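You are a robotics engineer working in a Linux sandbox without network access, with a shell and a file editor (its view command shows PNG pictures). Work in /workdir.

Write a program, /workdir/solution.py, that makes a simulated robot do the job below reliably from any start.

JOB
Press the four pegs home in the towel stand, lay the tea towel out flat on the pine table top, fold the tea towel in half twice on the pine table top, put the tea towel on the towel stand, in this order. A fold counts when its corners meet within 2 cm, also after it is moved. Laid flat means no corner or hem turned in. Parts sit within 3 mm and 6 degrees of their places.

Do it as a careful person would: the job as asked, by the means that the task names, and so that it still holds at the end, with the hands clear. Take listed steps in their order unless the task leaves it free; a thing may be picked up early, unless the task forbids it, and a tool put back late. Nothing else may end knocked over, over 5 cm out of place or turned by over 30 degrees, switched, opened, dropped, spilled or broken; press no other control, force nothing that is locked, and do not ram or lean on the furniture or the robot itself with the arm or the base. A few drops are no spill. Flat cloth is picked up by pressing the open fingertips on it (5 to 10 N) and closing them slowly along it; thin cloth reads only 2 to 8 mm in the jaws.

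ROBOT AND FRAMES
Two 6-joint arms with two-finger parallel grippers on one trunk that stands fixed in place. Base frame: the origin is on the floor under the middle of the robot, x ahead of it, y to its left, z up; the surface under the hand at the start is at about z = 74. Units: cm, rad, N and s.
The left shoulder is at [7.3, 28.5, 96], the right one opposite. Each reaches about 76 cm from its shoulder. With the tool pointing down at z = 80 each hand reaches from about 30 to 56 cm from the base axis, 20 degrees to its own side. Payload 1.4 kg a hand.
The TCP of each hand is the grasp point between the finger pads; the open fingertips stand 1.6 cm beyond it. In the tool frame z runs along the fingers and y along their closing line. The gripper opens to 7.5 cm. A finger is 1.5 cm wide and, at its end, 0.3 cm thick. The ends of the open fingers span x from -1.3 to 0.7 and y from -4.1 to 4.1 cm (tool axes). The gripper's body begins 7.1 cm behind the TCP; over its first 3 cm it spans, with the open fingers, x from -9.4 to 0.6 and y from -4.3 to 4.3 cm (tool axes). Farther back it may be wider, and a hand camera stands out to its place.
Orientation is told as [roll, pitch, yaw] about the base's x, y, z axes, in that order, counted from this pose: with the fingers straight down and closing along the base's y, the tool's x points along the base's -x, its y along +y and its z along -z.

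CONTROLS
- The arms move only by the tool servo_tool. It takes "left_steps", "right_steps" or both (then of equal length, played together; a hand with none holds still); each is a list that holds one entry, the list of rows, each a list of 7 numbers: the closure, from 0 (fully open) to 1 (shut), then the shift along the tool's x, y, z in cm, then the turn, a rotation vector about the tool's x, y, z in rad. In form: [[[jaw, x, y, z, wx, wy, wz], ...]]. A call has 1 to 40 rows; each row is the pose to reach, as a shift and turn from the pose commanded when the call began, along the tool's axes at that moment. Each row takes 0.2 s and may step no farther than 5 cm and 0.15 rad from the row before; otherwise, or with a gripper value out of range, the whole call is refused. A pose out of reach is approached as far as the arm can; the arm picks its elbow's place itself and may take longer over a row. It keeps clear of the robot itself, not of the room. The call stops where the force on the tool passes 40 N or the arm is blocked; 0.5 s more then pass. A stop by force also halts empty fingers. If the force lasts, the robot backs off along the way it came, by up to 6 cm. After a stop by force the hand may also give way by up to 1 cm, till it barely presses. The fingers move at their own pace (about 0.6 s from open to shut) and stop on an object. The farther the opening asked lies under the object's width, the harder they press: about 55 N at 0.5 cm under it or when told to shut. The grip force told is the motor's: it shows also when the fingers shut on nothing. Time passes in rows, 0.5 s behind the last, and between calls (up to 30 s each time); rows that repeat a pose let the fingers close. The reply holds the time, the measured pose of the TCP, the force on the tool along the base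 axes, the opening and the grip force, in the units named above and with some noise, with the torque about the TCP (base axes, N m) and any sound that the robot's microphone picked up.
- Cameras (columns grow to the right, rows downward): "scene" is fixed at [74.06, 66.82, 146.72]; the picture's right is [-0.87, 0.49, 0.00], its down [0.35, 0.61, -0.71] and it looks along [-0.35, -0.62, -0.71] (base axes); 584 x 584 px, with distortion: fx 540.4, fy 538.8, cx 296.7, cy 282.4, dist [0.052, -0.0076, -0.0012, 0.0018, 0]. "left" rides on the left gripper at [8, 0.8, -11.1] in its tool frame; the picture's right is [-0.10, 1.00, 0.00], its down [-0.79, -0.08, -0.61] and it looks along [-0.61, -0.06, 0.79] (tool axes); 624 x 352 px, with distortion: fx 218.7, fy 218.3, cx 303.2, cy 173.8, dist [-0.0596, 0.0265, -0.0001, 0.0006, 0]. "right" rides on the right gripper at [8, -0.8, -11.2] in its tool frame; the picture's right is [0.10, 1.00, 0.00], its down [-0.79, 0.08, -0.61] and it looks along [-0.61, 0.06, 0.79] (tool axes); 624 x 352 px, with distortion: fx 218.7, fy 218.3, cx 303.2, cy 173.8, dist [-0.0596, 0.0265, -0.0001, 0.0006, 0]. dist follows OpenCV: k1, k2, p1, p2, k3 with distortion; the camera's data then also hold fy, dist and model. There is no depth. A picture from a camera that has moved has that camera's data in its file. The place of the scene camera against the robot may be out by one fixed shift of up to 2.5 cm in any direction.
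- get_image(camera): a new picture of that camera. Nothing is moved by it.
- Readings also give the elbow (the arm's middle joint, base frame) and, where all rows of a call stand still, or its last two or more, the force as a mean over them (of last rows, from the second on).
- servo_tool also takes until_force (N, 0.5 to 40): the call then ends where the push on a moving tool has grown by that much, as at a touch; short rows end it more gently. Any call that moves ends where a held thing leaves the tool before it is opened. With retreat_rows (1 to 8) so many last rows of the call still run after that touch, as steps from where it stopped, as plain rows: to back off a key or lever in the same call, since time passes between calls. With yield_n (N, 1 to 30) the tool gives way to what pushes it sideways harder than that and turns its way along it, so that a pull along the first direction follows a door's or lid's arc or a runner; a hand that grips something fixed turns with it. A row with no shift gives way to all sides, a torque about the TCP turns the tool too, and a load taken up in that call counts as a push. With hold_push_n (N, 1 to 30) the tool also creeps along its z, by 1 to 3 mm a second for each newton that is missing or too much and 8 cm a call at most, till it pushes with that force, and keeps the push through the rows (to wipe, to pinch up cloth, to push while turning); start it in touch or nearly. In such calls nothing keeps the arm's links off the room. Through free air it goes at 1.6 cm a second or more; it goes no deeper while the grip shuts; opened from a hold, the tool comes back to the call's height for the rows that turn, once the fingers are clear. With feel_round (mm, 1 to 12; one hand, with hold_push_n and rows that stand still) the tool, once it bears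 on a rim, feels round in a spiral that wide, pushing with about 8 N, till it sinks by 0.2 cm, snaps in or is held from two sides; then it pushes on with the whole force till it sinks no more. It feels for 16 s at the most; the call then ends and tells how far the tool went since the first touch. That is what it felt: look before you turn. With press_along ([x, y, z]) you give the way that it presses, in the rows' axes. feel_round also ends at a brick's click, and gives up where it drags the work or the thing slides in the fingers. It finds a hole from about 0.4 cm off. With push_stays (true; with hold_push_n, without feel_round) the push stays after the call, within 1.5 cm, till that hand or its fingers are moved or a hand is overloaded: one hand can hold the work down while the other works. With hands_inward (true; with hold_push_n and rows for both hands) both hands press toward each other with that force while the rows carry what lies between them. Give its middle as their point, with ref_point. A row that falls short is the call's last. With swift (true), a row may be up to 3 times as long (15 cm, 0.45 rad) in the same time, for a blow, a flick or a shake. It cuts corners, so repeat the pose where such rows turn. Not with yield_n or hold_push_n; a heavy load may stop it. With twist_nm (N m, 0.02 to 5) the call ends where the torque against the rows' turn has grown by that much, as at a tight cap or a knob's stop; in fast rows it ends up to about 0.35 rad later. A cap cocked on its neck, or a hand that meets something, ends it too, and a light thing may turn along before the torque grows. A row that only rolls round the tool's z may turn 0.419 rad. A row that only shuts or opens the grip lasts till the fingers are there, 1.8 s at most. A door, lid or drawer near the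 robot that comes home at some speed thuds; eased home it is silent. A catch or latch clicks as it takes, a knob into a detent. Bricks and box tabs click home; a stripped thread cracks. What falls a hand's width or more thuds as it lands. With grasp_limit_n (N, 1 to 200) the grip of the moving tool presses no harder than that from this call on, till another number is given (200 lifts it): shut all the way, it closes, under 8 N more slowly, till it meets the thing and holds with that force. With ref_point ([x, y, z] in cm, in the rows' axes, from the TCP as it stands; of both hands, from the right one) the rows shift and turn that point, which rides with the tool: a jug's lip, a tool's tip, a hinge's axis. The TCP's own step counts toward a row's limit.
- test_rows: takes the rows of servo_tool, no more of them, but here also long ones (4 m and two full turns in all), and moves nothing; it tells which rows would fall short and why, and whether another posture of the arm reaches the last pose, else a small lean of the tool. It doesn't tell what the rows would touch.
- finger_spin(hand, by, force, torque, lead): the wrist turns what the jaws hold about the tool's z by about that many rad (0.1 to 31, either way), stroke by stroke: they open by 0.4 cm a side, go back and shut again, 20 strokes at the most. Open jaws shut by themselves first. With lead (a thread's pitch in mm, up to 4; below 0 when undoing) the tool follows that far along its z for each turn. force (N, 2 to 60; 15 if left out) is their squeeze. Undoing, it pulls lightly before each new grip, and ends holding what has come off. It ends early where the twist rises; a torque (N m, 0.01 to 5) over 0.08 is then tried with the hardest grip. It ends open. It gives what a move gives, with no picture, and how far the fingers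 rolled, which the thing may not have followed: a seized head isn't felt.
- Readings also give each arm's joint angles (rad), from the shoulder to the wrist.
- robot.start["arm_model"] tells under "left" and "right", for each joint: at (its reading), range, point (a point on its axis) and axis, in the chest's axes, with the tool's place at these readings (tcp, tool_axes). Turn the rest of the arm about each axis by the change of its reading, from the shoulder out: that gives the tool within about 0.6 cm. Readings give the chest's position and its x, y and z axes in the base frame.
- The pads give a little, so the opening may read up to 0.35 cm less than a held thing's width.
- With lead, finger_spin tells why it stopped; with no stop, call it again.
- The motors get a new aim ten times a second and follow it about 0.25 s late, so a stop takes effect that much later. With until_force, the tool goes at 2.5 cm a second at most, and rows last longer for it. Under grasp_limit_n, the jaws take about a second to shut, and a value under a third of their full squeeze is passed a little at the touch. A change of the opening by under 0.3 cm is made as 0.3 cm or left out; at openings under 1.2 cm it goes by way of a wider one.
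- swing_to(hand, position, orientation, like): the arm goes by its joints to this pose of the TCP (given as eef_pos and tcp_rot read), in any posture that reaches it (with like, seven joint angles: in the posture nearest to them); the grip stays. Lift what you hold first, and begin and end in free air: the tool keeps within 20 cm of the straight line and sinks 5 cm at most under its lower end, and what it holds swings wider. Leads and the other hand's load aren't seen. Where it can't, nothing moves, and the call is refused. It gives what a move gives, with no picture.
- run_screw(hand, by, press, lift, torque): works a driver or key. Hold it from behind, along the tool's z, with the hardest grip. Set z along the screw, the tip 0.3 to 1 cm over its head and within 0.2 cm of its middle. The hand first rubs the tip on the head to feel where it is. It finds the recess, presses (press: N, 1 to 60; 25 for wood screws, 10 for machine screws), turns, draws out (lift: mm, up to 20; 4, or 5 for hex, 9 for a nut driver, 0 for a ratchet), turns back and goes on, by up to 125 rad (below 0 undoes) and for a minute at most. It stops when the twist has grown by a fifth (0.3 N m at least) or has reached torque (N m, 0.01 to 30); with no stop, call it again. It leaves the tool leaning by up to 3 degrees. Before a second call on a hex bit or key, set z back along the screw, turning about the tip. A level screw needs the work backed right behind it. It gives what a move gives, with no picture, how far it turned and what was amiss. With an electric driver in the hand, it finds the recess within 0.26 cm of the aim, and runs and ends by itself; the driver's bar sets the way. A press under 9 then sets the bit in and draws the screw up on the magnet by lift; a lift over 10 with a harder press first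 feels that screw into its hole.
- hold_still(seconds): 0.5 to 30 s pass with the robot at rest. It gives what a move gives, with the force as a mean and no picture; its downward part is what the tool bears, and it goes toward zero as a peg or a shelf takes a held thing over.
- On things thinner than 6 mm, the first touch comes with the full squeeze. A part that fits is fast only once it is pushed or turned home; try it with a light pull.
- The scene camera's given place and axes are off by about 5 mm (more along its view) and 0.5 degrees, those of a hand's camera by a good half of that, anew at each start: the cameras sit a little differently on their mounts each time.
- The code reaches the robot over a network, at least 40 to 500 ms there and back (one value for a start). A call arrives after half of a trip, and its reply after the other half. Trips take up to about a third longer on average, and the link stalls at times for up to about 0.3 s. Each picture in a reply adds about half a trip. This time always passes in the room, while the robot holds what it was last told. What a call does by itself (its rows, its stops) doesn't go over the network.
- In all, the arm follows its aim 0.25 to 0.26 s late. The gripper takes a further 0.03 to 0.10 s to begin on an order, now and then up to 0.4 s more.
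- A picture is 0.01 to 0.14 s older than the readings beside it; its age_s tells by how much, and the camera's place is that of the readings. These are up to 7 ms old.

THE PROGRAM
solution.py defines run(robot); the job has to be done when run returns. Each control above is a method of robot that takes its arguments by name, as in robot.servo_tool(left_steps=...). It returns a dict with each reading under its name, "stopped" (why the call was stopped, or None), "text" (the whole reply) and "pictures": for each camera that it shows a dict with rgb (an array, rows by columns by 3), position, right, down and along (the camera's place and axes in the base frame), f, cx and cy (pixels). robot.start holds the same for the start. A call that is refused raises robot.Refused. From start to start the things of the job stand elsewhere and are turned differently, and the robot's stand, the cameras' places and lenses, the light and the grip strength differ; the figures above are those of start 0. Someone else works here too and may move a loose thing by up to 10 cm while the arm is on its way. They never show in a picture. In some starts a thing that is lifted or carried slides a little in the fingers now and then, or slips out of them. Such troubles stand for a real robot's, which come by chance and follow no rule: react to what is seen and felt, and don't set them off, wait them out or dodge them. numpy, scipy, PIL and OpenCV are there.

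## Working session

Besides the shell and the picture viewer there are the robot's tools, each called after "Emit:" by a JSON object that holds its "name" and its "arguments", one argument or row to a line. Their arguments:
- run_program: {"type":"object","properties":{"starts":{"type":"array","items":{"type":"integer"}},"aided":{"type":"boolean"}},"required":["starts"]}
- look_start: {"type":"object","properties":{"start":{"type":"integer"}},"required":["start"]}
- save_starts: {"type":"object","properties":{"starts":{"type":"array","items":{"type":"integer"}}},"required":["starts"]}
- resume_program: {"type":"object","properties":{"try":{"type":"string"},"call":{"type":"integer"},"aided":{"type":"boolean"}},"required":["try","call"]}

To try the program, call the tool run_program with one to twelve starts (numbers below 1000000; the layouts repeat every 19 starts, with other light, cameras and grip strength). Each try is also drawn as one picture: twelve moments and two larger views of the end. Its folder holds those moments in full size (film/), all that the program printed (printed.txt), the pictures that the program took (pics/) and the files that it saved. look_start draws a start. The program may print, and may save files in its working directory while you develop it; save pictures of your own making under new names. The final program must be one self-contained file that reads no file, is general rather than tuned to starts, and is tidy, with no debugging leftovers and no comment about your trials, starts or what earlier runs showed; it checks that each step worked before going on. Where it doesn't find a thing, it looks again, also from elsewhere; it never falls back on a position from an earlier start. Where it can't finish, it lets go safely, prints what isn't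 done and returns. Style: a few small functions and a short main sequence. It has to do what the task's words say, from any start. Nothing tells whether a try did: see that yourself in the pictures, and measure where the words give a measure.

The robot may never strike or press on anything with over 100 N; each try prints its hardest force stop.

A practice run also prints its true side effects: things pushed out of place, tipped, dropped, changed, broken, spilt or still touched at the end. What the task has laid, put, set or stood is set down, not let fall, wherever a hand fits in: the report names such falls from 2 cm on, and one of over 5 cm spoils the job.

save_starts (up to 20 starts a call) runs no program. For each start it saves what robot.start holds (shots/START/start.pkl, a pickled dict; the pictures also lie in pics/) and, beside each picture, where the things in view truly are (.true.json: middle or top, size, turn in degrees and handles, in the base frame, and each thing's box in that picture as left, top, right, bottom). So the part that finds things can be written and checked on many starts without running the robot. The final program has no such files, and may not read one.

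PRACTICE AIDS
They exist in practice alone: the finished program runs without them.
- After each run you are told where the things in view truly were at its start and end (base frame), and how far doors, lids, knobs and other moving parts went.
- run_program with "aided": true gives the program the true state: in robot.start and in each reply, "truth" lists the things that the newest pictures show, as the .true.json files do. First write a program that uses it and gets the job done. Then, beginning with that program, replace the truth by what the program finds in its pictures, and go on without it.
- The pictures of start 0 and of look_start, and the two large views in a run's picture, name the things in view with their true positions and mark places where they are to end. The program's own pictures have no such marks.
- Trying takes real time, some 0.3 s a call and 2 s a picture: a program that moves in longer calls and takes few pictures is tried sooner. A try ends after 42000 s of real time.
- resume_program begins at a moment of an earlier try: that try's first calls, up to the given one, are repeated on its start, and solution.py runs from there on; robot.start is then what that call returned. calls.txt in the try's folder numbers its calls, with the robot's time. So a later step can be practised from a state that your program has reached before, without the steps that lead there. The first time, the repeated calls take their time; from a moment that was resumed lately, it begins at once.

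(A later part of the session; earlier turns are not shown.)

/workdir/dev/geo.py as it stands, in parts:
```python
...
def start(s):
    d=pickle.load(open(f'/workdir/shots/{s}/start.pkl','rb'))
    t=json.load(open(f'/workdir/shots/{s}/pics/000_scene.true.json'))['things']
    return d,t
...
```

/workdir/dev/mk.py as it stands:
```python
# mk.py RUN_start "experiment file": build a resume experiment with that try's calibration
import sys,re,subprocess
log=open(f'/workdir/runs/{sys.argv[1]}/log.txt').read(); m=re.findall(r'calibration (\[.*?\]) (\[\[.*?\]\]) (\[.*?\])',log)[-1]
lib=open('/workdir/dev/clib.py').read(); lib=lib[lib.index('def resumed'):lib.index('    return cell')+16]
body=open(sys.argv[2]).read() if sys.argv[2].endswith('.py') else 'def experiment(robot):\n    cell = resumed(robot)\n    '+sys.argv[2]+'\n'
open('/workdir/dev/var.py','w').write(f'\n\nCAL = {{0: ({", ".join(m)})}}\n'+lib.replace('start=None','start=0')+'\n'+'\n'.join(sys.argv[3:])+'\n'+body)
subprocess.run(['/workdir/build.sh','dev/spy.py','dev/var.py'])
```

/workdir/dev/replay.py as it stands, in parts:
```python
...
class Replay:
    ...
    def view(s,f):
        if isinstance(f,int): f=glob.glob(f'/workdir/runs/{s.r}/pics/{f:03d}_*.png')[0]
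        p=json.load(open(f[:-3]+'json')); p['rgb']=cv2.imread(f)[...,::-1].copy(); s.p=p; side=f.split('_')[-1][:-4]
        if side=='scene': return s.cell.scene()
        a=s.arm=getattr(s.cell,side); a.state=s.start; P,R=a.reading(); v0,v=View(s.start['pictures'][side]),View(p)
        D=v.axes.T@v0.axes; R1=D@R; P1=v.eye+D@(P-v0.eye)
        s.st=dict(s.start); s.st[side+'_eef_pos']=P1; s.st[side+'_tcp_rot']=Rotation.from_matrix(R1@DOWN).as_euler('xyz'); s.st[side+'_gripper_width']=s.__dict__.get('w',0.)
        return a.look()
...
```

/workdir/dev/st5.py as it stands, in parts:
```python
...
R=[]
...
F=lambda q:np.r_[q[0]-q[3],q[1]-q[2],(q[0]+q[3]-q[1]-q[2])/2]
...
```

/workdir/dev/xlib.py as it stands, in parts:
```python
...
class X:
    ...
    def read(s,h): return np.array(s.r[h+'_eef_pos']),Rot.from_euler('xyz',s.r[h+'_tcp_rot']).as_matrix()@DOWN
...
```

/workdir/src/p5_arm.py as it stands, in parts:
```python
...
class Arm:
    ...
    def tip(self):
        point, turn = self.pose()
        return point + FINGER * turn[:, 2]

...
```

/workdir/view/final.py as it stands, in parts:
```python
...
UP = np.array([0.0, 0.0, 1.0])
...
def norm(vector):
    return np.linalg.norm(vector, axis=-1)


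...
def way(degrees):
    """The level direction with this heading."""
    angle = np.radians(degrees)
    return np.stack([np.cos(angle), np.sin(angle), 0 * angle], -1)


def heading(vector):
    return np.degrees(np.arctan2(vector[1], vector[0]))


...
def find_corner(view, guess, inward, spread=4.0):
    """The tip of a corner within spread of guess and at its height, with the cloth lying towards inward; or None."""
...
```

View /workdir/view/a.png

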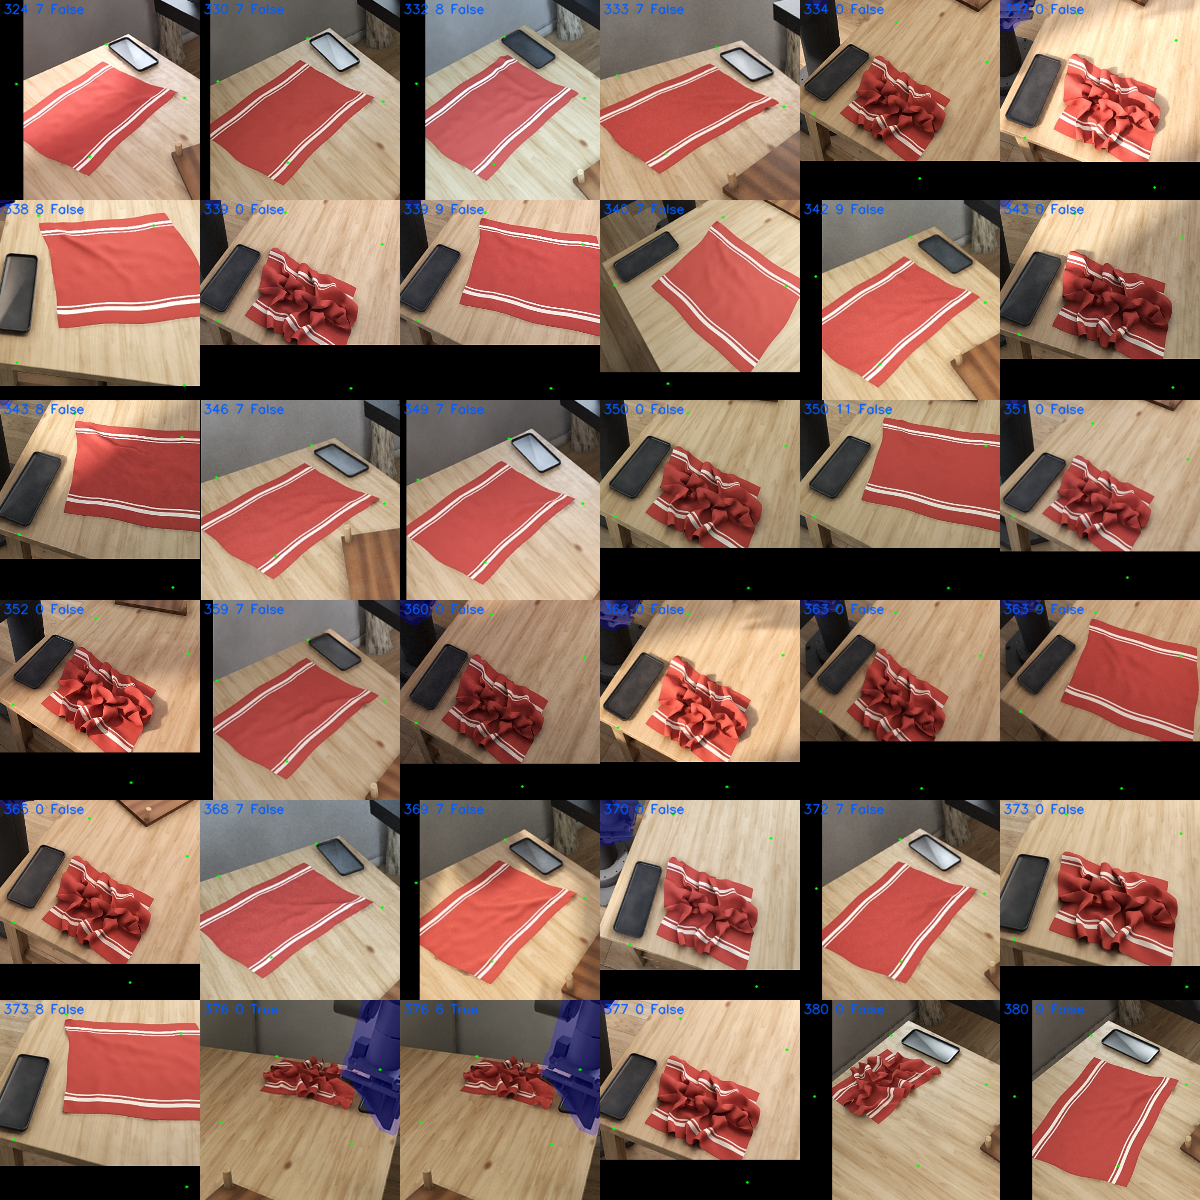

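```bash
cd /workdir; cat > dev/ft4.py <<'E'
# all trail/roll looks of fold 1
import sys; ARG=sys.argv[1:]; sys.argv=['',323]
import io,contextlib
with contextlib.redirect_stdout(io.StringIO()): exec(open('/workdir/dev/st5.py').read())
END={int(n):F(q) for n,l,q in R}
exec(open('/workdir/dev/replay.py').read())
np.set_printoptions(precision=1,sign=' ',floatmode='fixed')
from multiprocessing import Pool
def one(d):
    r=d.split('/')[-1]; R=Replay(r); F=R.files; side=''.join(f.split('_')[-1][0] for f in F); N=[int(f.split('/')[-1][:3]) for f in F]
    m=list(re.finditer('((lr)+)sr',side))
    if not m: return r
    m=m[-1]; out=f'{r[-3:]} {END.get(int(r[-3:]))} twR {np.degrees(R.cell.right.twist)}'
    for i in range(m.start(1),m.end(1),2):
        R.w=0.2; v=R.view(F[i]); D=find_corner(v,np.array([30,-7,74.]),25,7); tL=R.arm.tip()
        if D is None: continue
        v=R.view(F[i+1]); C=find_corner(v,D+34*way(-20),115,7); tR=R.arm.tip()
        if C is None: continue
        c=heading(C-D)+90; M=np.array([way(c),way(c+90),UP]); out+=f'\n     {N[i]} c {c:.1f} D {D[:2]} len {norm(C-D):.1f} L {M@(tL-D)} R {M@(tR-C)}'
    return out
cv2.setNumThreads(1)
with Pool(2) as p: print('\n'.join(p.map(one,[d for r in ARG for d in sorted(glob.glob(f'/workdir/runs/{r}_start*'))],1)))
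E
OMP_NUM_THREADS=1 python3 dev/ft4.py 175
```

```text
371 [ 0.1 -0.5  0.6 -0.3 -0.1  0.3] twR [ 1.3  1.1 -2.4]
     437 c 70.2 D [30.2 -7.7] len 33.9 L [12.7 -2.3 11.6] R [ 13.0   3.3  12.0]
     442 c 70.0 D [30.4 -7.7] len 33.7 L [14.5 -3.2 11.7] R [ 12.9   2.3  11.7]
372 [-0.2  0.6  1.3 -0.1 -0.4  0.7] twR [-0.6  6.2 -2.8]
     445 c 65.1 D [29.7 -6.8] len 34.3 L [13.1 -1.7 11.6] R [ 15.9   4.3  11.8]
     451 c 68.6 D [29.1 -7.8] len 34.4 L [13.6 -2.0 11.6] R [ 16.3   4.1  11.8]
     456 c 67.3 D [29.2 -7.5] len 34.2 L [14.8 -3.1 11.5] R [ 13.4   2.6  11.5]
373 [ 0.2 -1.0  0.5 -0.5  0.4 -0.3] twR [ 1.0  2.6 -1.2]
     471 c 71.2 D [31.4 -7.1] len 33.7 L [12.6 -1.5 11.8] R [ 12.2   3.7  11.9]
     478 c 66.4 D [29.1 -7.1] len 33.9 L [12.8 -1.3 11.6] R [ 14.3   3.9  11.3]
     483 c 65.6 D [29.1 -7.1] len 33.8 L [14.9 -2.9 11.5] R [ 13.4   2.4  11.4]
374 [ 0.1 -0.2  0.6 -0.1 -0.0 -0.2] twR [ 0.2 -0.5 -1.3]
     686 c 66.8 D [30.4 -6.0] len 33.6 L [12.1 -1.7 11.5] R [ 13.8   3.6  11.8]
     691 c 66.1 D [30.5 -5.9] len 33.5 L [14.7 -2.8 11.6] R [ 13.1   2.4  11.5]
375 [ 0.3 -1.1  0.2  0.1  0.2 -0.7] twR [ 1.9  1.2  1.5]
     480 c 77.3 D [33.1 -8.2] len 34.0 L [12.9 -0.7 11.5] R [  9.6   5.1  11.5]
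     486 c 70.7 D [29.3 -7.5] len 33.9 L [12.8 -1.2 11.5] R [ 10.0   4.5  11.8]
     491 c 67.4 D [29.9 -6.7] len 33.9 L [14.0 -2.3 11.6] R [ 13.7   3.3  11.3]
     496 c 64.0 D [30.4 -5.7] len 33.8 L [13.9 -2.4 11.6] R [ 13.6   3.2  11.4]
     502 c 61.2 D [30.9 -5.0] len 33.8 L [14.2 -2.5 11.6] R [ 13.5   3.1  11.6]
175_start376
377 [ 0.4  0.8  0.4  1.6  0.0 -0.0] twR [ 0.2 -1.8 -3.5]
     428 c 73.0 D [32.7 -6.7] len 34.5 L [11.9 -0.7 11.6] R [ 10.5   5.4  11.6]
     434 c 71.1 D [30.0 -7.7] len 34.4 L [12.3 -1.0 11.6] R [ 10.7   5.1  11.5]
     439 c 67.4 D [30.7 -6.6] len 34.3 L [13.7 -2.1 11.6] R [ 13.7   3.7  11.7]
     445 c 63.7 D [31.3 -5.6] len 34.3 L [13.8 -2.2 11.6] R [ 13.7   3.6  11.5]
     450 c 59.6 D [32.1 -4.4] len 34.2 L [13.6 -2.2 11.7] R [ 13.6   3.6  11.4]
378 [ 0.4 -1.5  0.1 -0.1  0.1 -0.3] twR [ 0.1  3.7 -1.4]
     443 c 75.0 D [32.2 -7.1] len 34.2 L [12.1 -1.6 11.7] R [  9.9   4.4  11.7]
     449 c 70.4 D [29.9 -8.7] len 33.5 L [13.5 -1.2 11.6] R [ 11.4   4.1  11.6]
     454 c 67.4 D [30.4 -7.8] len 33.4 L [14.0 -2.2 11.7] R [ 13.5   2.8  11.6]
     459 c 64.0 D [30.9 -7.0] len 33.2 L [14.0 -2.1 11.7] R [ 13.5   2.8  11.8]
     465 c 61.5 D [31.4 -6.3] len 33.2 L [14.2 -2.1 11.7] R [ 13.5   2.6  11.9]
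379 [ 0.7  0.5 -0.2  2.1  0.7 -1.0] twR [ 1.0 -0.2 -6.8]
     446 c 71.8 D [32.1 -6.6] len 34.3 L [11.7 -0.9 11.6] R [ 11.3   4.9  11.7]
     453 c 70.0 D [29.4 -8.0] len 34.3 L [12.8 -0.8 11.5] R [ 12.2   4.8  11.4]
     458 c 66.4 D [30.0 -7.1] len 34.1 L [14.0 -2.3 11.5] R [ 13.8   3.2  11.7]
     463 c 64.0 D [30.4 -6.5] len 34.1 L [14.3 -2.5 11.6] R [ 13.6   3.0  11.7]
     468 c 61.3 D [30.7 -5.9] len 34.1 L [14.4 -2.6 11.5] R [ 13.9   3.0  11.9]
380 [ 0.1 -0.2  0.4 -0.2  0.0  0.0] twR [ 0.4  0.0 -2.4]
     458 c 70.6 D [ 30.2 -11.5] len 33.7 L [14.9 -1.8 11.6] R [ 15.0   3.5  11.2]
     463 c 68.8 D [ 30.5 -10.9] len 33.7 L [14.3 -2.6 11.6] R [ 13.4   2.7  11.6]
381 [ 0.0 -0.7  0.2 -0.2 -1.1 -0.7] twR [ 2.4 -0.1 -0.1]
     433 c 68.8 D [30.8 -6.6] len 34.0 L [12.2 -1.3 11.6] R [ 13.0   4.4  11.7]
     438 c 67.2 D [31.2 -6.2] len 33.9 L [14.4 -2.7 11.6] R [ 13.4   2.7  11.7]
382 [ 0.6 -1.0  0.2 -0.4  0.4 -1.1] twR [ 1.9 -1.2 -5.6]
     428 c 68.0 D [31.6 -6.6] len 33.2 L [12.1 -0.8 11.7] R [ 13.3   4.0  11.6]
     435 c 69.2 D [29.3 -8.1] len 33.2 L [13.1 -1.0 11.7] R [ 14.4   4.0  11.3]
     440 c 67.3 D [29.7 -7.7] len 33.0 L [14.4 -2.2 11.7] R [ 13.4   2.2  11.9]
     445 c 65.8 D [29.9 -7.4] len 32.9 L [14.5 -2.2 11.8] R [ 13.3   2.2  11.9]
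```

```bash
cd /workdir; cat dev/mk3.sh; cat dev/mk2.py; cat dev/clib.py | head -40; cat build.sh; grep -n -E "get_image" runs/175_start379/calls.txt | tail -34 | awk '{print $1,$2}' | tr '\n' ' '; ls runs/175_start379/pics | grep png | tail -34 | tr '\n' ' '
```

```text
#!/bin/bash
cd /workdir
case $1 in 323) S="dict(span=16.8,aim=[29.06,-11.35],depth=[1.3,0.8])";; 326) S="dict(span=14.8,aim=[29.74,-6.53],depth=[1.87,1.3])";; esac
python3 dev/mk.py 149_start$1 dev/x_f3.py "S0=$S" "V=dict($2)"
# mk2.py RUN_start 'variant dict': fold-2 lay-down experiment
import sys,json,subprocess
D=[json.loads(l) for l in open(f'/workdir/runs/{sys.argv[1]}/data.jsonl')]
i=[k for k,d in enumerate(D) if d['kind']=='tl0' and d['fold']==2][0]; T0,B=D[i],D[i+1]
lean=[d for d in D[:i] if d['kind']=='face'][-1]['lean']
subprocess.run(['python3','/workdir/dev/mk.py',sys.argv[1],'/workdir/dev/x_f2.py',f'T0={T0!r}\nB0={B!r}\nLEAN={lean}\nV={sys.argv[2]}\n'])
print('resume at',T0['c'])


# ---- cloth experiments
CAL = {0: ([47.95, 27.23, -3.31], [[0.04, -0.32, 0.12], [-1.0, -2.45, 2.97], [0.42, -0.54, -2.44]], [0.77, 0.48, -0.97]),
       10: ([51.86, 29.41, 15.08], [[0.03, 0.24, -0.2], [0.26, 3.63, 0.51], [1.71, 1.23, -2.2]], [-0.34, 0.19, -0.4]),
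       11: ([51.69, 37.25, -10.38], [[0.09, -0.06, -0.09], [-1.71, -2.7, -1.34], [-0.53, 5.72, -1.86]], [1.24, -1.28, -0.17]),
       12: ([51.42, 35.05, 18.93], [[-0.22, -0.02, 0.34], [0.33, -3.1, 0.7], [0.34, 2.33, -1.18]], [-0.01, -0.02, -0.34]),
       2: ([50.01, 41.83, 8.02], [[0.16, -0.0, -0.01], [-2.04, -1.5, 0.56], [2.08, -1.09, -5.65]], [0.74, -0.22, -0.2]),
       8: ([50.16, 30.68, 17.93], [[0.08, 0.16, 0.46], [-1.02, 2.84, 1.76], [1.26, -1.53, -2.0]], [-0.6, 0.74, -0.46]),
       9: ([50.64, 35.45, -5.15], [[-0.12, 0.17, -0.27], [0.53, 2.58, -1.02], [0.99, 2.95, -0.11]], [-0.13, -0.29, -0.1])}
def resumed(robot, start=None):
    robot.start = dict(robot.start, **{'chest position': [0, 0, 96.0], 'arm_model': {h: {'point': [[6.0, y, -4.09]]} for h, y in (('left', 30.), ('right', -30.))}})
    cell = Cell(robot); pic = robot.get_image(camera='scene')['pictures']['scene']; eye = np.array(pic['position'])
    if start is None:
        c = truth('towel stand')[0]['centre']; start = min(CAL, key=lambda s: norm(np.array(CAL[s][0][:2]) - c[:2]))
    stand, tw, shift = CAL[start]; tw = np.radians(tw)
    cell.stand, cell.scene_error = np.array(stand), (motion(eye, tw[0]), np.array(shift)); cell.left.twist, cell.right.twist = tw[1:]
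    for arm in (cell.left, cell.right):
        arm.jaw = float(arm.width() < 0.8) or 1 - arm.width() / 7.5
        arm.command = arm.reading()
    return cell
def corners():
    return np.array(truth('tea towel')[0]['own_corners'])
def report(cell, name, *hands):
    cell.scene(); T = truth('tea towel'); n = DBG['n']
    for arm in hands: arm.look()
    if not T: T = truth('tea towel')
    tips = [(a.pose()[0] + FINGER * a.pose()[1][:, 2]).round(1).tolist() + [a.width()] for a in (cell.left, cell.right)]
    log(name, f'v{n}', *([np.array(T[0]['own_corners']), 'open', T[0]['lies_open'], 'top', T[0]['top_z'], {k: v for k, v in T[0].items() if k not in ('name', 'centre', 'corners', 'top_z', 'own_corners', 'lies_open', 'box')} or ''] if T else []), 'tips', tips)
def cpose(arm, tip, along, side, forward=0):
    facing = along - 90
    turn = lean(along, forward) @ lean(facing, side) @ hand(facing)
    return tip - FINGER * turn[:, 2], turn
def creach(arm, tip, along, side=15, forward=0, margin=1.0):
    for f in range(int(forward), 95, 2):
        p = cpose(arm, tip, along, side, f)
        if arm.reaches(*p, margin): return p
    log('no reach', arm.side, tip); return cpose(arm, tip, along, side, forward)
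def ppose(arm, tip, facing, least=5, bias=0):
    for t in range(least, 48, 2):
#!/bin/bash
cd /workdir; cat src/p*.py dev/debug.py "$@" > solution.py; python3 -m py_compile solution.py; date
324:324 465.1 336:336 487.6 344:344 498.7 352:352 509.2 376:376 546.2 385:385 558.1 405:405 590.0 407:407 591.5 411:411 604.0 413:413 605.5 416:416 610.4 418:418 611.9 421:421 616.8 423:423 618.2 426:426 623.0 428:428 624.4 451:451 671.0 454:454 676.4 465:465 691.0 479:479 706.1 483:483 711.2 491:491 739.5 493:493 741.0 496:496 746.3 508:508 768.0 516:516 781.4 518:518 783.6 521:521 787.6 524:524 793.4 532:532 804.8 544:544 818.8 546:546 822.7 555:555 848.1 563:563 861.4 361_right.png 374_right.png 382_right.png 391_right.png 416_left.png 425_left.png 446_left.png 448_right.png 453_left.png 455_right.png 458_left.png 460_right.png 463_left.png 465_right.png 468_left.png 470_right.png 495_scene.png 498_right.png 509_right.png 523_right.png 528_left.png 536_right.png 538_left.png 542_right.png 554_left.png 562_scene.png 564_scene.png 567_scene.png 570_left.png 578_left.png 590_left.png 592_scene.png 601_left.png 609_scene.png 
```

```bash
cd /workdir; cat src/p8_towel.py
```

```text
# ---------------------------------------------------------------- taking and leaving cloth

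def holds_cloth(arm):
    return 0.02 < arm.width() < 0.9


def check_held(*arms):
    if not all(map(holds_cloth, arms)):
        raise Trouble("the towel slipped out of the fingers")


def sight_corner(arm, guess, inward, facing):
    """Looks from straight above for the corner near guess. Gives its tip."""
    for height, ahead, aside in ((8, 4.5, 0), (10, 2, 2), (10, 2, -3), (12, 7, 0)):
        tip = guess + height * UP + ahead * way(facing) + (1 + aside) * way(inward)
        arm.move(arm.placed(tip, lean(facing, -10) @ hand(facing), margins=[1.0]), jaw=0.5)
        found = find_corner(arm.look(), guess, inward, 4 + abs(aside))
        if found is not None:
            return found
    raise Trouble("a corner of the towel is not to be seen")


def look_again(arm, corner, inward, spread=4.0):
    """Where a corner lies that may have shifted; where it was last seen if it is covered."""
    seen = find_corner(arm.look(), corner, inward, spread)
    return corner if seen is None else seen


def pinch_pose(arm, edge, inward, facing, inset, gap=0.8):
    """One fingertip on the table just outside the cloth's edge, the other on the cloth; and the jaw for that."""
    middle = at(edge, TABLE) + (inset - gap) / 2 * way(inward)
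    for tilt in sorted(range(-20, 42, 2), key=abs):
        turn = lean(inward, 3) @ lean(facing, tilt) @ hand(facing)
        point = middle - FINGER * turn[:, 2] - np.interp(tilt, [-8, 0, 8], [-0.3, 0.17, 0.65]) * turn[:, 0]
        if arm.reaches(point, turn) and arm.reaches(point + 3 * UP, turn):
            return point, turn, 1 - (inset + gap) / OPENING
    raise Trouble("a corner of the towel is out of reach")


def close_slowly(arm, pose):
    play({arm: [pose] * 6}, {arm: np.linspace(arm.jaw, 1, 6)[1:]})


def press_down(arm, point, turn, jaw):
    """Presses the fingertips on what lies at this pose. Gives the point aimed at."""
    arm.move(*((point + h * UP, turn) for h in (6, 2.5, 1.5)), jaw=jaw)
    point = point - 0.6 * at(arm.pose()[0] - point, 0)
    arm.move((point + 0.7 * UP, turn), arm.pressing(point - 0.3 * UP, turn, 8), step=1.5)
    return point


def pinch(arm, point, turn, jaw):
    """Presses the open fingertips down, closes them along the cloth and lifts it a little."""
    point = press_down(arm, point, turn, jaw)
    close_slowly(arm, arm.goal())
    arm.move((point + 2 * UP, turn), step=2, jaw=1.0)
    return holds_cloth(arm) and arm.width() > 0.075


def pinch_corner(arm, guess, inward, facing):
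    for inset in (2.6, 2.8, 3.1, 2.8):
        corner = sight_corner(arm, guess, inward, facing)
        play = GEAR_PLAY * np.sin(np.radians(facing - heading(corner - arm.root))) ** 2 * way(facing)
        if pinch(arm, *pinch_pose(arm, corner - play, inward, facing, inset)):
            return
    raise Trouble("the towel could not be pinched up")


def press_on(arm, place, turn, jaw):
    """Sets the fingertips on the cloth, firmly enough to draw it along."""
    point = tip_at(place, turn)[0]
    arm.move((point + 8 * UP, turn), (point + 1.4 * UP, turn), jaw=jaw, step=2.5)
    settle({arm: place}, (1, 1, 0))
    arm.move(arm.pressing(at(arm.goal()[0], point[2]), turn, 5), step=0.8)
    arm.pressed = point, turn


def draw(vectors, escort=None):
    """Hands that press on the cloth draw all that lies under them along; the escort goes to its pose meanwhile."""
    ends, poses = {}, dict(escort or {})
    for arm, vector in vectors.items():
        point, turn = arm.pressed = arm.pressed[0] + vector, arm.pressed[1]
        ends[arm] = arm.tip() + vector + max(0.42 - 0.1 * norm(vector), 0) * unit(vector)
        poses[arm] = arm.pressing(point + unit(vector), turn, 5)
    together(poses, step=0.8)
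    settle(ends, (1, 1, 0))


def lift_off(arm):
    arm.move((arm.pose()[0] + 6 * UP, arm.pressed[1]), step=2)


def slide(arm, start, vector, facing, jaw):
    press_on(arm, start, arm.placed(start, hand(facing))[1], jaw)
    draw({arm: vector})
    lift_off(arm)


def iron(arm, places, facing, jaw):
    """Presses the cloth flat at these places."""
    for place in places:
        point, turn = arm.placed(place, hand(facing))
        arm.move((press_down(arm, point, turn, jaw) + 5 * UP, turn), step=2)


def iron_corner(arm, corner, inward, facing):
    corner = sight_corner(arm, corner, inward, facing)
    iron(arm, [corner + inset * way(inward) + 0.3 * UP for inset in (4.0, 2.8)], facing, 0.8)


def scoop(arm, lip, overhang, inward, side):
    """Brings the lower finger up under the cloth that juts out at lip and closes, so that no layer is pushed in.

    Gives the place on the cloth up to which the fingertips reach."""
    def lower_finger(out, up, jaw=0.0):
        across = np.cos(np.radians(tilt)) * way(inward) + np.sin(np.radians(tilt)) * UP
        return lip - out * way(inward) + up * UP + (1 - jaw) * OPENING / 2 * across

    for tilt in range(37, 10, -3):
        turn = lean(inward, tilt) @ hand(inward + side)
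        below = np.clip(OPENING * np.sin(np.radians(tilt)) - 1.2, 2, 3.2)
        start = max(overhang + 1.2 - below * np.tan(np.radians(tilt)), 1.0)
        path = [tip_at(lower_finger(*place), turn) for place in ((4.5, 3), (4.5, 0), (start + 1.6, -below))]
        if arm.can_take(*((point - 0.9 * way(inward) - 0.4 * UP, turn) for point, _ in path)):
            break
    arm.move(*path, jaw=0.0, step=1.5)
    for out, up, arm.jaw in ((start, -below, 0), (0.6 * start + 0.3, -0.4 - below / 2, 0.16), (0.7, -0.75, 0.32),
                             (0.3, 0.3, 0.45)):
        settle({arm: lower_finger(out, up, arm.jaw)}, steps=5)
    reached, (point, turn) = arm.tip() - lower_finger(0, 0, arm.jaw) + lip, arm.goal()
    play({arm: [(point + 0.3 * k * UP, turn) for k in range(1, 7)]}, {arm: np.linspace(arm.jaw, 1, 6)[1:]})
    arm.grip(1.0)
    return at(reached, TABLE)


def jut_out(arm, edge, corner, diagonal, facing, wanted, single):
    """Slides a corner until it juts out over an edge of the table. Gives its tip, its heading and the overhang."""
    point, normal = edge
    inset, height, jaw = (3.8, 0.1, 1.0) if single else (8, 0.5, 0.5)
    for attempt in range(5):
        corner = sight_corner(arm, corner, diagonal, facing)
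        diagonal = hem_headings(arm.view, corner, diagonal).mean() if single else diagonal
        overhang = measure_overhang(arm.view, corner, point, normal)
        if -0.25 - 0.1 * attempt < overhang - wanted < 0.27 + 0.03 * attempt or attempt == 4:
            return corner, diagonal, overhang
        miss = (overhang - wanted) * way(normal)
        start = at(corner, TABLE + height) + inset * way(diagonal)
        slide(arm, start + max((point - start) @ way(normal) + 0.7, 0) * way(normal), miss, facing, jaw)
        corner = corner + miss


def back_out(arm, inward):
    """Opens the empty fingers and takes them back from the table's edge and up."""
    arm.shift(-1.2 * UP, jaw=0.45)
    point, turn = arm.goal()
    arm.move(*((point - 3.5 * way(inward) + height * UP, turn) for height in (1, 8)), step=1.5)


def lay_back(arm, tip):
    """Lays the held layers down with the fingertips over tip."""
    tip = at(tip, TABLE + 1.8)
    arm.move(tip_at(tip + UP, arm.goal()[1]), step=1.5)
    settle({arm: tip}, steps=5)
    let_go(arm)


def grip_at_edge(arm, edge, corner, diagonal, inward, side, layers):
    """Takes so many layers by the faces of a corner, at an edge of the table given by a point and its inward heading.

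    Gives the way from the corner to the fingertips and the corner's heading."""
    normal, facing = edge[1], inward + side
    for wanted in np.array([2.1, 2.3, 2.45, 2.55]) + 0.15 * (layers > 2):
        corner, diagonal, overhang = jut_out(arm, edge, corner, diagonal, facing, wanted, layers == 1)
        middle = way(np.clip(diagonal, inward - 4, inward + 25))
        clear = 0.5 * abs(np.tan(np.radians(inward - normal)))
        lip = at(corner, TABLE) + overhang / (middle @ way(normal)) * middle - clear * way(inward)
        log('edge grip', arm.side, overhang, diagonal, inward)
        depth = at(scoop(arm, lip, (lip - corner) @ way(inward), inward, side) - corner, 0)
        left_behind = None if layers == 1 else find_left_behind(arm.look(), *arm.pose(), corner, diagonal)
        if not holds_cloth(arm):
            log('RETRY scoop', arm.width())
            back_out(arm, inward)
        elif left_behind is not None:
            log('RETRY left behind', left_behind - corner)
            corner = left_behind
            lay_back(arm, corner + depth + 0.7 * way(inward))
            iron_corner(arm, corner, diagonal, facing)
        else:
            return depth, diagonal
    raise Trouble("the towel's layers could not all be gripped")


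def eased(arm):
    """The commanded pose less the pull on the cloth, by which the hand would spring away on opening."""
    point, turn = arm.goal()
    lag = at(point - arm.pose()[0], 0)
    log('lag', arm.side, lag)
    return point - max(norm(lag) - 0.8, 0) * unit(lag), turn


def let_go(*arms):
    """Opens a little, and each hand in turn backs off along the corner it held, which lays that down."""
    together({arm: eased(arm) for arm in arms})
    together({arm: arm.goal() for arm in arms}, jaw=0.72)
    for arm in arms:
        point, turn = arm.pose()[0], arm.goal()[1]
        out, upright = unit(at(-turn[:, 1] * np.sign(turn[2, 1]), 0)), hand(heading(-turn[:, 0]))
        tip = point + FINGER * turn[:, 2] + 3 * out
        arm.move(arm.placed(tip + 0.6 * UP, between((tip, turn), (tip, upright), 0.5)[1]),
                 arm.placed(tip + 8 * UP, upright), step=1.5)
        arm.make_way()


def lay_onto(cell, tips, course, path, corner=None):
    """Brings the held corners back against course and down, with the fingertips to their places, and lets go.

    If the corner under the right hand is given, both hands go by a last look at it."""
    def places(ahead, height):
        return {arm: at(tip + shift, TABLE + height) + ahead * way(course) for arm, (tip, _) in tips.items()}

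    def poses(ahead, height):
        return {arm: arm.placed(tip, tips[arm][1], margins=[2.3, 1.0]) for arm, tip in places(ahead, height).items()}

    shift = np.zeros(3)
    together(*(poses(*place) for place in path), step=1.5)
    if corner is not None:
        shift = look_again(cell.right, corner, course + 45, 3.5) - corner
    together(poses(0.5, 1.7), step=1.5)
    settle(places(0, 1.8), steps=5)
    check_held(*tips)
    let_go(cell.right, cell.left)


# ---------------------------------------------------------------- the towel

SPREAD_AT = np.array([46.0, -18.5, TABLE])  # the middle of the near hem when the towel is laid out
SPREAD_COURSE, FOLD_COURSE, SECOND_COURSE = 12, 70, -14  # the headings along which it is laid out and folded
HEM_HALF = TOWEL_WIDTH / 2 - 1.35  # from the middle of a hem to the fingertips that hold its corner
CREASE_LEAD = 2.0  # in the second fold, the hand on the creased end leads the other one by so much
LEAST_SPAN = 14.8  # between the hands in the second fold, so that the end they hold has no slack
CORNER_ANGLE = 98  # between the hems of a flat corner, seen from its rounded tip


def locate_towel(cell, z=TABLE):
    """The towel's corners, anticlockwise from the near left one, and the area it covers."""
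    views = [cell.scene()]
    cell.left.hide_in(views[0])
    cell.right.hide_in(views[0])
    for arm, place, tilt in ((cell.right, [46, -24, 103], 40), (cell.right, [36, -30, 98], 10),
                             (cell.left, [38, 22, 101], 20), (None, None, None)):
        found = find_towel(views, z)
        if found is not None:
            return found
        if arm is not None:
            arm.move(arm.placed(np.array(place), lean(0, tilt) @ hand(0)))
            views.append(matched(arm.look(), views[0], z))
            cell.park(arm)
    raise Trouble("the towel is not to be seen")


def check_folded(cell, z, share, longest):
    """Makes sure that the towel at height z covers no more than this share of its area. Gives its middle."""
    (corners, area), most = find_towel([cell.scene()], z) or (None, 0), share * TOWEL_WIDTH * TOWEL_LENGTH
    if area < 0.68 * most:  # an arm may hide a part of it
        cell.park(cell.left, cell.right)
        corners, area = locate_towel(cell, z)
        cell.left.make_way()
        cell.right.make_way()
    log('folded', area / 1360, norm(corners - np.roll(corners, -1, 0)))
    if area > most or norm(corners - np.roll(corners, -1, 0)).max() > longest:
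        raise Trouble("the towel's layers do not lie on each other")
    return corners.mean(0)


def lies_flat(corners, area, slack):
    """Whether the towel shows its whole area and no side is short by more than slack; the free far hem by less."""
    short = [TOWEL_WIDTH, TOWEL_LENGTH] * 2 - norm(corners - np.roll(corners, -1, 0))
    return all(short < slack * np.array([1, 1, 0.6, 1])) and area > 0.92 * TOWEL_WIDTH * TOWEL_LENGTH


def shake_out(cell):
    """Swings the towel back and forth by its near corners, throws it out and draws it back down on the table."""
    left, right, course = cell.left, cell.right, SPREAD_COURSE

    def held(ahead, height, forward=None):
        if forward is None:
            forward = min(np.interp(ahead, [-10, 28], [58, 88]), np.interp(height, [20, 33, 41], [55, 80, 90]))
        middle, side = SPREAD_AT + ahead * way(course) + height * UP, 12 + 23 * min(height / 20, 1)
        turns = (lean(course, forward) @ lean(course - 90, tilt) @ hand(course - 90) for tilt in (side, 0))
        return {arm: arm.placed(middle + sign * (HEM_HALF - 0.5) * way(course + 90), turn, course, [1.0])
                for arm, sign, turn in zip((left, right), (1, -1), turns)}

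    def low(ahead, height, tilt):
        middle = SPREAD_AT + ahead * way(course) + height * UP
        return {arm: arm.placed(middle + sign * HEM_HALF * way(course + 90),
                                lean(course - sign * 45, tilt) @ hand(course - 90 - sign * 45))
                for arm, sign in ((left, 1), (right, -1))}

    together(held(3, 20, 20), held(0, 44), held(16.3, 44.7), step=3.5, rest=8)
    check_held(left, right)
    swing = [held(*place) for place in ((4.3, 44.7), (-7.7, 44.7), (4.6, 40), (17, 38.8), (29.3, 41.3), (28.9, 35.6),
                                        (26.6, 27.1), (20.6, 18.4), (18.6, 15.4))]
    play({arm: [station[arm] for station in swing] for arm in (left, right)}, swift=True)
    together(held(14, 15.4, 45), low(7, 12, 29), low(2.5, 6, 19), low(0, 1.5, 15), step=3)
    together({arm: arm.goal() for arm in (left, right)}, jaw=0.6)
    together({arm: (arm.goal()[0] + 8 * UP, arm.goal()[1]) for arm in (left, right)}, step=2)


def take_near_corners(cell):
    """The right hand takes its corner at the table's right edge, then the left hand takes its own at the near edge."""
    left, right, corners = cell.left, cell.right, locate_towel(cell)[0]
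    course = heading(corners[2:].sum(0) - corners[:2].sum(0))
    first, second = sight_corner(right, corners[0], course - 45, 45), sight_corner(right, corners[1], course + 45, -30)
    goal = at([48, cell.side_edge[0][1] + 0.5], TABLE)
    beside, inset = goal + [-3, 28.5, 0], 3.7 * way(course - 61) + 0.1 * UP
    farthest = max(first, beside, key=lambda place: norm(place - left.root))
    press_on(left, first + inset, left.placed(farthest + inset, hand(-55), margins=[3.0])[1], 1.0)
    press_on(right, second + 3.2 * way(course + 45) + 0.1 * UP, right.placed(goal + 3 * way(0), hand(-30))[1], 1.0)
    draw({left: beside - first, right: goal - second})
    lift_off(right)
    grips = {right: grip_at_edge(right, cell.side_edge, goal, course + 45, 60, -90, 1)}
    right.shift(3 * UP, step=2)
    for goal, other in ((cell.spot + [12, 9.5, 0], [22, -18.5, 8]), (cell.spot + [1, 6, 0], [20, -13, 9])):
        draw({left: goal - beside}, {right: right.placed(cell.spot + other, right.goal()[1])})
        beside = goal
    lift_off(left)
    grips[left] = grip_at_edge(left, (cell.spot, 0), goal, -35, 0, -90, 1)
    left.shift(3 * UP + 3 * way(0), step=2)
    return grips


def lay_flat(cell):
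    """Shakes the towel out by two corners until it lies flat."""
    for slack in (2.0, 2.4, 2.8, 3.4):
        try:
            take_near_corners(cell)
            shake_out(cell)
            cell.park(cell.left, cell.right)
            if lies_flat(*locate_towel(cell), slack):
                return
        except Trouble as trouble:
            log('RETRY flat', trouble)
            print(f"Laying the towel out again: {trouble}.")
            stand_back(cell)
    raise Trouble("the towel does not come to lie flat")


def survey(cell, find, facing, places):
    """What find makes of the right hand's picture, at the first of these places that shows it."""
    for place in places:
        cell.right.move(cell.right.placed(np.array(place), lean(facing, -12) @ hand(facing)))
        found = find(cell.right.look())
        if found is not None:
            return found
    raise Trouble("the table's edges and the tray are not to be seen")


def find_room(cell):
    """Finds the table's right edge, and the spot on its near edge with room between the tray and the stand."""
    above_tray = [41, -30, 97], [45, -25, 97], [38, -34, 97], [43, -27, 103]
    tray = survey(cell, find_tray, 90, above_tray)
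    edge = survey(cell, lambda view: find_edge(view, [31, -31], 0), 90, above_tray)[0]
    cell.side_edge = survey(cell, lambda view: find_edge(view, [48, -45], 90), -30,
                            ([51, -45, 86], [49, -42, 92], [53, -47, 90])), 90
    cell.park(cell.right)
    across = way(FOLD_COURSE)
    least = (tray @ across).max() + 4
    most = (square(cell.locate_stand(), BOARD_HALF, TABLE) @ across).min() - TOWEL_LENGTH / 2 - 3.5
    chosen = min(max(least, np.array([edge, -7.5, 0]) @ across), most)
    cell.spot = np.array([edge, (chosen - edge * across[0]) / across[1], TABLE])
    log('room', cell.spot, cell.side_edge[0])


def hem_held(cell, middle, course, ahead, height, forward, askew=0):
    """The poses in which the hands hold the near hem across course, so far ahead of middle and so high."""
    middle, half = middle + ahead * way(course) + height * UP, (HEM_HALF - 1.4) * way(course + 90)
    outward = np.interp(course, [SPREAD_COURSE, FOLD_COURSE], [SPREAD_COURSE, -40])
    return {cell.left: cell.left.placed(middle + half, lean(outward, 0.8 * forward) @ hand(course - 90 - askew)),
            cell.right: cell.right.placed(middle - half - np.interp(height, [15, 36], [0, 1.5]) * UP,
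                                          lean(course, forward) @ hand(course - 90))}


def lift_towel(cell):
    """Hangs the towel from its near corners. Gives how each hand holds its corner."""
    grips = take_near_corners(cell)
    together(hem_held(cell, SPREAD_AT, FOLD_COURSE - 35, -4, 20, 20),
             hem_held(cell, SPREAD_AT, FOLD_COURSE - 30, -2, 42, 45), step=2.5)
    return grips


def flat_corner(arm, guess, inward, slack):
    """The tip of the corner near guess, or None; and whether its hems meet at a right angle, within slack."""
    tip = find_corner(arm.look(), guess, inward, 7)
    return tip, tip is not None and abs(np.ptp(hem_headings(arm.view, tip, inward)) - CORNER_ANGLE) < slack


def trail_lower_half(cell, slack):
    """Trails the hanging towel's lower half on the table from the chosen spot on. Gives its two corners."""
    aim, course = cell.spot, FOLD_COURSE
    for _ in range(6):
        held = partial(hem_held, cell, aim + TOWEL_WIDTH / 2 * way(course - 90), course)
        together(held(3, 41, 40), held(-5, 43, 40), step=2.5, rest=3)
        together(held(-5, 41.4, 40), held(5, 37.7, 40), held(12.5, 31.5, 40), held(19, 24.6, 40), held(23.5, 18.2, 35),
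                 held(13.7, 11.5, -3, 14), step=2)
        check_held(cell.left, cell.right)
        near, near_flat = flat_corner(cell.left, cell.spot + way(0), FOLD_COURSE - 45, slack)
        if near is None:
            continue
        far, far_flat = flat_corner(cell.right, near + TOWEL_WIDTH * way(FOLD_COURSE - 90), FOLD_COURSE + 45, slack)
        miss, veer = cell.spot - near, 0 if far is None else FOLD_COURSE - 90 - heading(far - near)
        log('landed', near_flat, far_flat, miss, veer)
        placed = -1.7 < miss[0] < 1.3 and abs(miss[1]) < 1.8 and abs(veer) < 4
        if placed and near_flat and far_flat and norm(far - near) > TOWEL_WIDTH - 1.5:
            return near, far
        aim, course = aim + 0.8 * miss, course + 0.7 * veer
    raise Trouble("the towel's lower half does not come to lie straight")


def roll_crease(cell, near, far):
    """Draws the upper half out and brings it back towards the lower half's corners, till the bend lies halfway.

    If the lower half turns along, the bend has not rolled and it is done again. Gives where the corners lie then."""
    for _ in range(3):
        course = heading(far - near) + 90
        held = partial(hem_held, cell, (near + far) / 2 + 0.5 * way(course + 90), course - 4)
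        together(held(23, 18.2, 35), held(13.9, 11.5, -3, 14), step=2)
        check_held(cell.left, cell.right)
        near, far = look_again(cell.left, near, course - 45), look_again(cell.right, far, course + 45)
        log('rolled', heading(far - near) + 90 - course)
        if abs(heading(far - near) + 90 - course) < 1.9:
            break
    return near, far


def begin_first_fold(cell):
    """Lifts the flat towel and trails half of it down again; lays it flat anew if that fails."""
    def begin(slack):
        return lift_towel(cell), *roll_crease(cell, *trail_lower_half(cell, slack))

    for slack in (12, 20):
        try:
            return begin(slack)
        except Trouble as trouble:
            log('RETRY fold', trouble)
            print(f"Beginning the fold again: {trouble}.")
            stand_back(cell)
            lay_flat(cell)
    return begin(35)


def fold_once(cell):
    """Lays the towel's near corners on its far ones and presses the crease."""
    left, right = cell.left, cell.right
    grips, near, far = begin_first_fold(cell)
    course, tips = heading(far - near) + 90, {}
    for arm, corner, diagonal in ((right, far + 1.0 * way(course - 90) - 0.4 * way(course), course + 45),
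                                  (left, near + 0.3 * way(course + 90) + 2.95 * way(course), course - 45)):
        depth, was = grips[arm]
        tips[arm] = (corner + rot(np.radians(diagonal - was) * UP) @ depth + 0.3 * way(diagonal),
                     lean(diagonal, 31) @ hand(diagonal - 92))
    lay_onto(cell, tips, course, ((7, 7), (3.4, 3.8), (1.4, 2)))
    crease = near + (TOWEL_LENGTH / 2 - 1.7) * way(course) + 0.2 * UP
    iron(left, [crease + d * way(course - 90) for d in (15, 9, 3.2)], course - 180, 0.6)
    left.make_way()
    check_folded(cell, TABLE + 0.3, 0.58, TOWEL_WIDTH + 4)
    cell.open_corner = near, course - 45


def ends_held(cell, span, aim, ahead, height, skew=0):
    """The poses in which the hands hold an end of the once folded towel, the right one so far ahead of aim."""
    left, right, course = cell.left, cell.right, SECOND_COURSE
    tip = aim + ahead * way(course) + height * UP
    return {right: right.placed(tip, lean(course + 90, 25) @ hand(course + 100), margins=[1.5]),
            left: left.placed(tip + span * way(course + 90) - skew * way(course),
                              lean(course - 90, 30) @ hand(course + 75))}


def trail_over_edge(cell, span):
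    """Hangs the once folded towel over the table's edge and draws its lower half up on the table.

    Gives that half's open corner and the heading of its length."""
    spot, course, across = cell.spot, SECOND_COURSE, way(SECOND_COURSE + 90)
    aim, pull = spot + across, 29.5
    for _ in range(5):
        held = partial(ends_held, cell, span, aim)
        together(held(3, 12), held(1, 24), held(-7.5, 34), step=2.5, rest=3)
        together(held(-7.5, 25), held(0.5, 24), held(9.5, 20, 0.5), held(17.5, 13, 0.8), held(pull - 4, 7, 0.8),
                 held(pull, 5, 0.8), held(pull - 5, 10), held(pull - 11, 12, 1.0), step=2)
        check_held(cell.left, cell.right)
        corner = find_corner(cell.right.look(), spot, course + 45, 11)
        end = find_corner(cell.left.look(), spot + 0.8 * UP + (TOWEL_LENGTH / 2 - 1) * across, course - 45, 11)
        if corner is not None:
            miss = spot + [1, 0.5, 0] - corner
            if end is not None and miss[0] < 1.7 and abs(miss[1]) < 3:
                return corner, heading(end - corner) - 90
            aim, pull = aim + 0.8 * miss[1] * across, pull + max(miss[0], 0)
    raise Trouble("the towel's lower half does not come to lie on the table")


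def fold_again(cell):
    """Takes one end of the once folded towel by its open corner and its crease, and lays it on the other end."""
    left, right, (corner, diagonal) = cell.left, cell.right, cell.open_corner
    depth, _ = grip_at_edge(right, (cell.spot, 0), corner, diagonal, 0, 90, 2)
    turn = right.goal()[1]
    crease = at(right.tip() - depth, TABLE + 0.6) + (TOWEL_LENGTH / 2 - 0.6) * way(diagonal + 45)
    right.move(tip_at(at(right.tip(), TABLE + 2.2), lean(90, 14) @ turn))
    pinch_corner(left, crease, diagonal - 80, diagonal + 10)
    span = max((left.tip() - right.tip()) @ way(diagonal + 45), LEAST_SPAN)
    corner, course = trail_over_edge(cell, span + 0.9)
    tip = corner + depth + 1.2 * way(0) - 0.6 * way(course + 90)
    creased_end = tip + span * way(course + 90) - CREASE_LEAD * way(course)
    lay_onto(cell, {left: (creased_end, lean(course - 35, 25) @ hand(course + 55)), right: (tip, turn)},
             course, ((9.7, 10), (4.3, 7.7), (2, 5.6), (0.9, 4)), corner)
    iron_corner(left, corner, course + 45, course - 45)
    left.make_way()
    check_folded(cell, TABLE + 0.6, 0.32, TOWEL_LENGTH / 2 + 5)
    cell.open_corner = corner, course + 45


def trail(arm, middle, course, hanging, places, **options):
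    """Takes the held corners through places: how far ahead and left of middle, how high, how much leaning.

    The towel faces along course where it lies, and along hanging where it hangs."""
    def pose(ahead, aside, height, forward):
        facing = np.interp(height, [2, 10], [course, hanging])
        return arm.placed(at(middle, BOARD + height) + ahead * way(course) + aside * way(course + 90),
                          lean(facing, forward) @ hand(facing - 90))

    arm.move(*(pose(*place) for place in places), **options)


def put_on_stand(cell):
    """The left hand takes all four corners, lowers the towel onto the stand and draws it out towards itself.

    Coming down steeply, askew and a little to the left keeps the creased ends together and spreads them out."""
    arm, (corner, diagonal), stand = cell.left, cell.open_corner, cell.locate_stand()
    inward = min(diagonal, 15)
    grip_at_edge(arm, (cell.spot, 0), corner, diagonal, inward, -90, 4)
    trail(arm, arm.tip(), inward, inward, ((2, 0, 3, 35), (6, 0, 10, 20), (12, 0, 30, 20)), step=2.5)
    stand = follow_stand(cell.scene(), stand)
    outward = heading(at(stand, 0) - 8 * way(0) - arm.root)
    course = np.clip(stand[2], outward - 8, outward + 45)
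    middle = at(stand, BOARD) - 2.4 * way(course + 90)
    over_stand = partial(trail, arm, middle, course, max(course - 22, outward - 15))
    over_stand(((10, 0, 31, 20), (13.5, 0, 27, 20)), step=2.5, rest=4)
    check_held(arm)
    over_stand(((14, 2.8, 22, 20), (13, 5.5, 16, 15), (11, 5.5, 10, 15), (4.5, 3, 4.5, 25), (-4, 0.5, 2.8, 35),
                (-8.6, 0, 1.2, 40)), step=2)
    let_go(arm)
    iron_corner(arm, middle - 11.5 * way(course), course, course - 90)
    arm.make_way()
    if norm((check_folded(cell, BOARD + 0.6, 0.34, TOWEL_LENGTH / 2 + 5) - stand)[:2]) > 6.5:
        raise Trouble("the towel does not lie in the middle of the stand")
```

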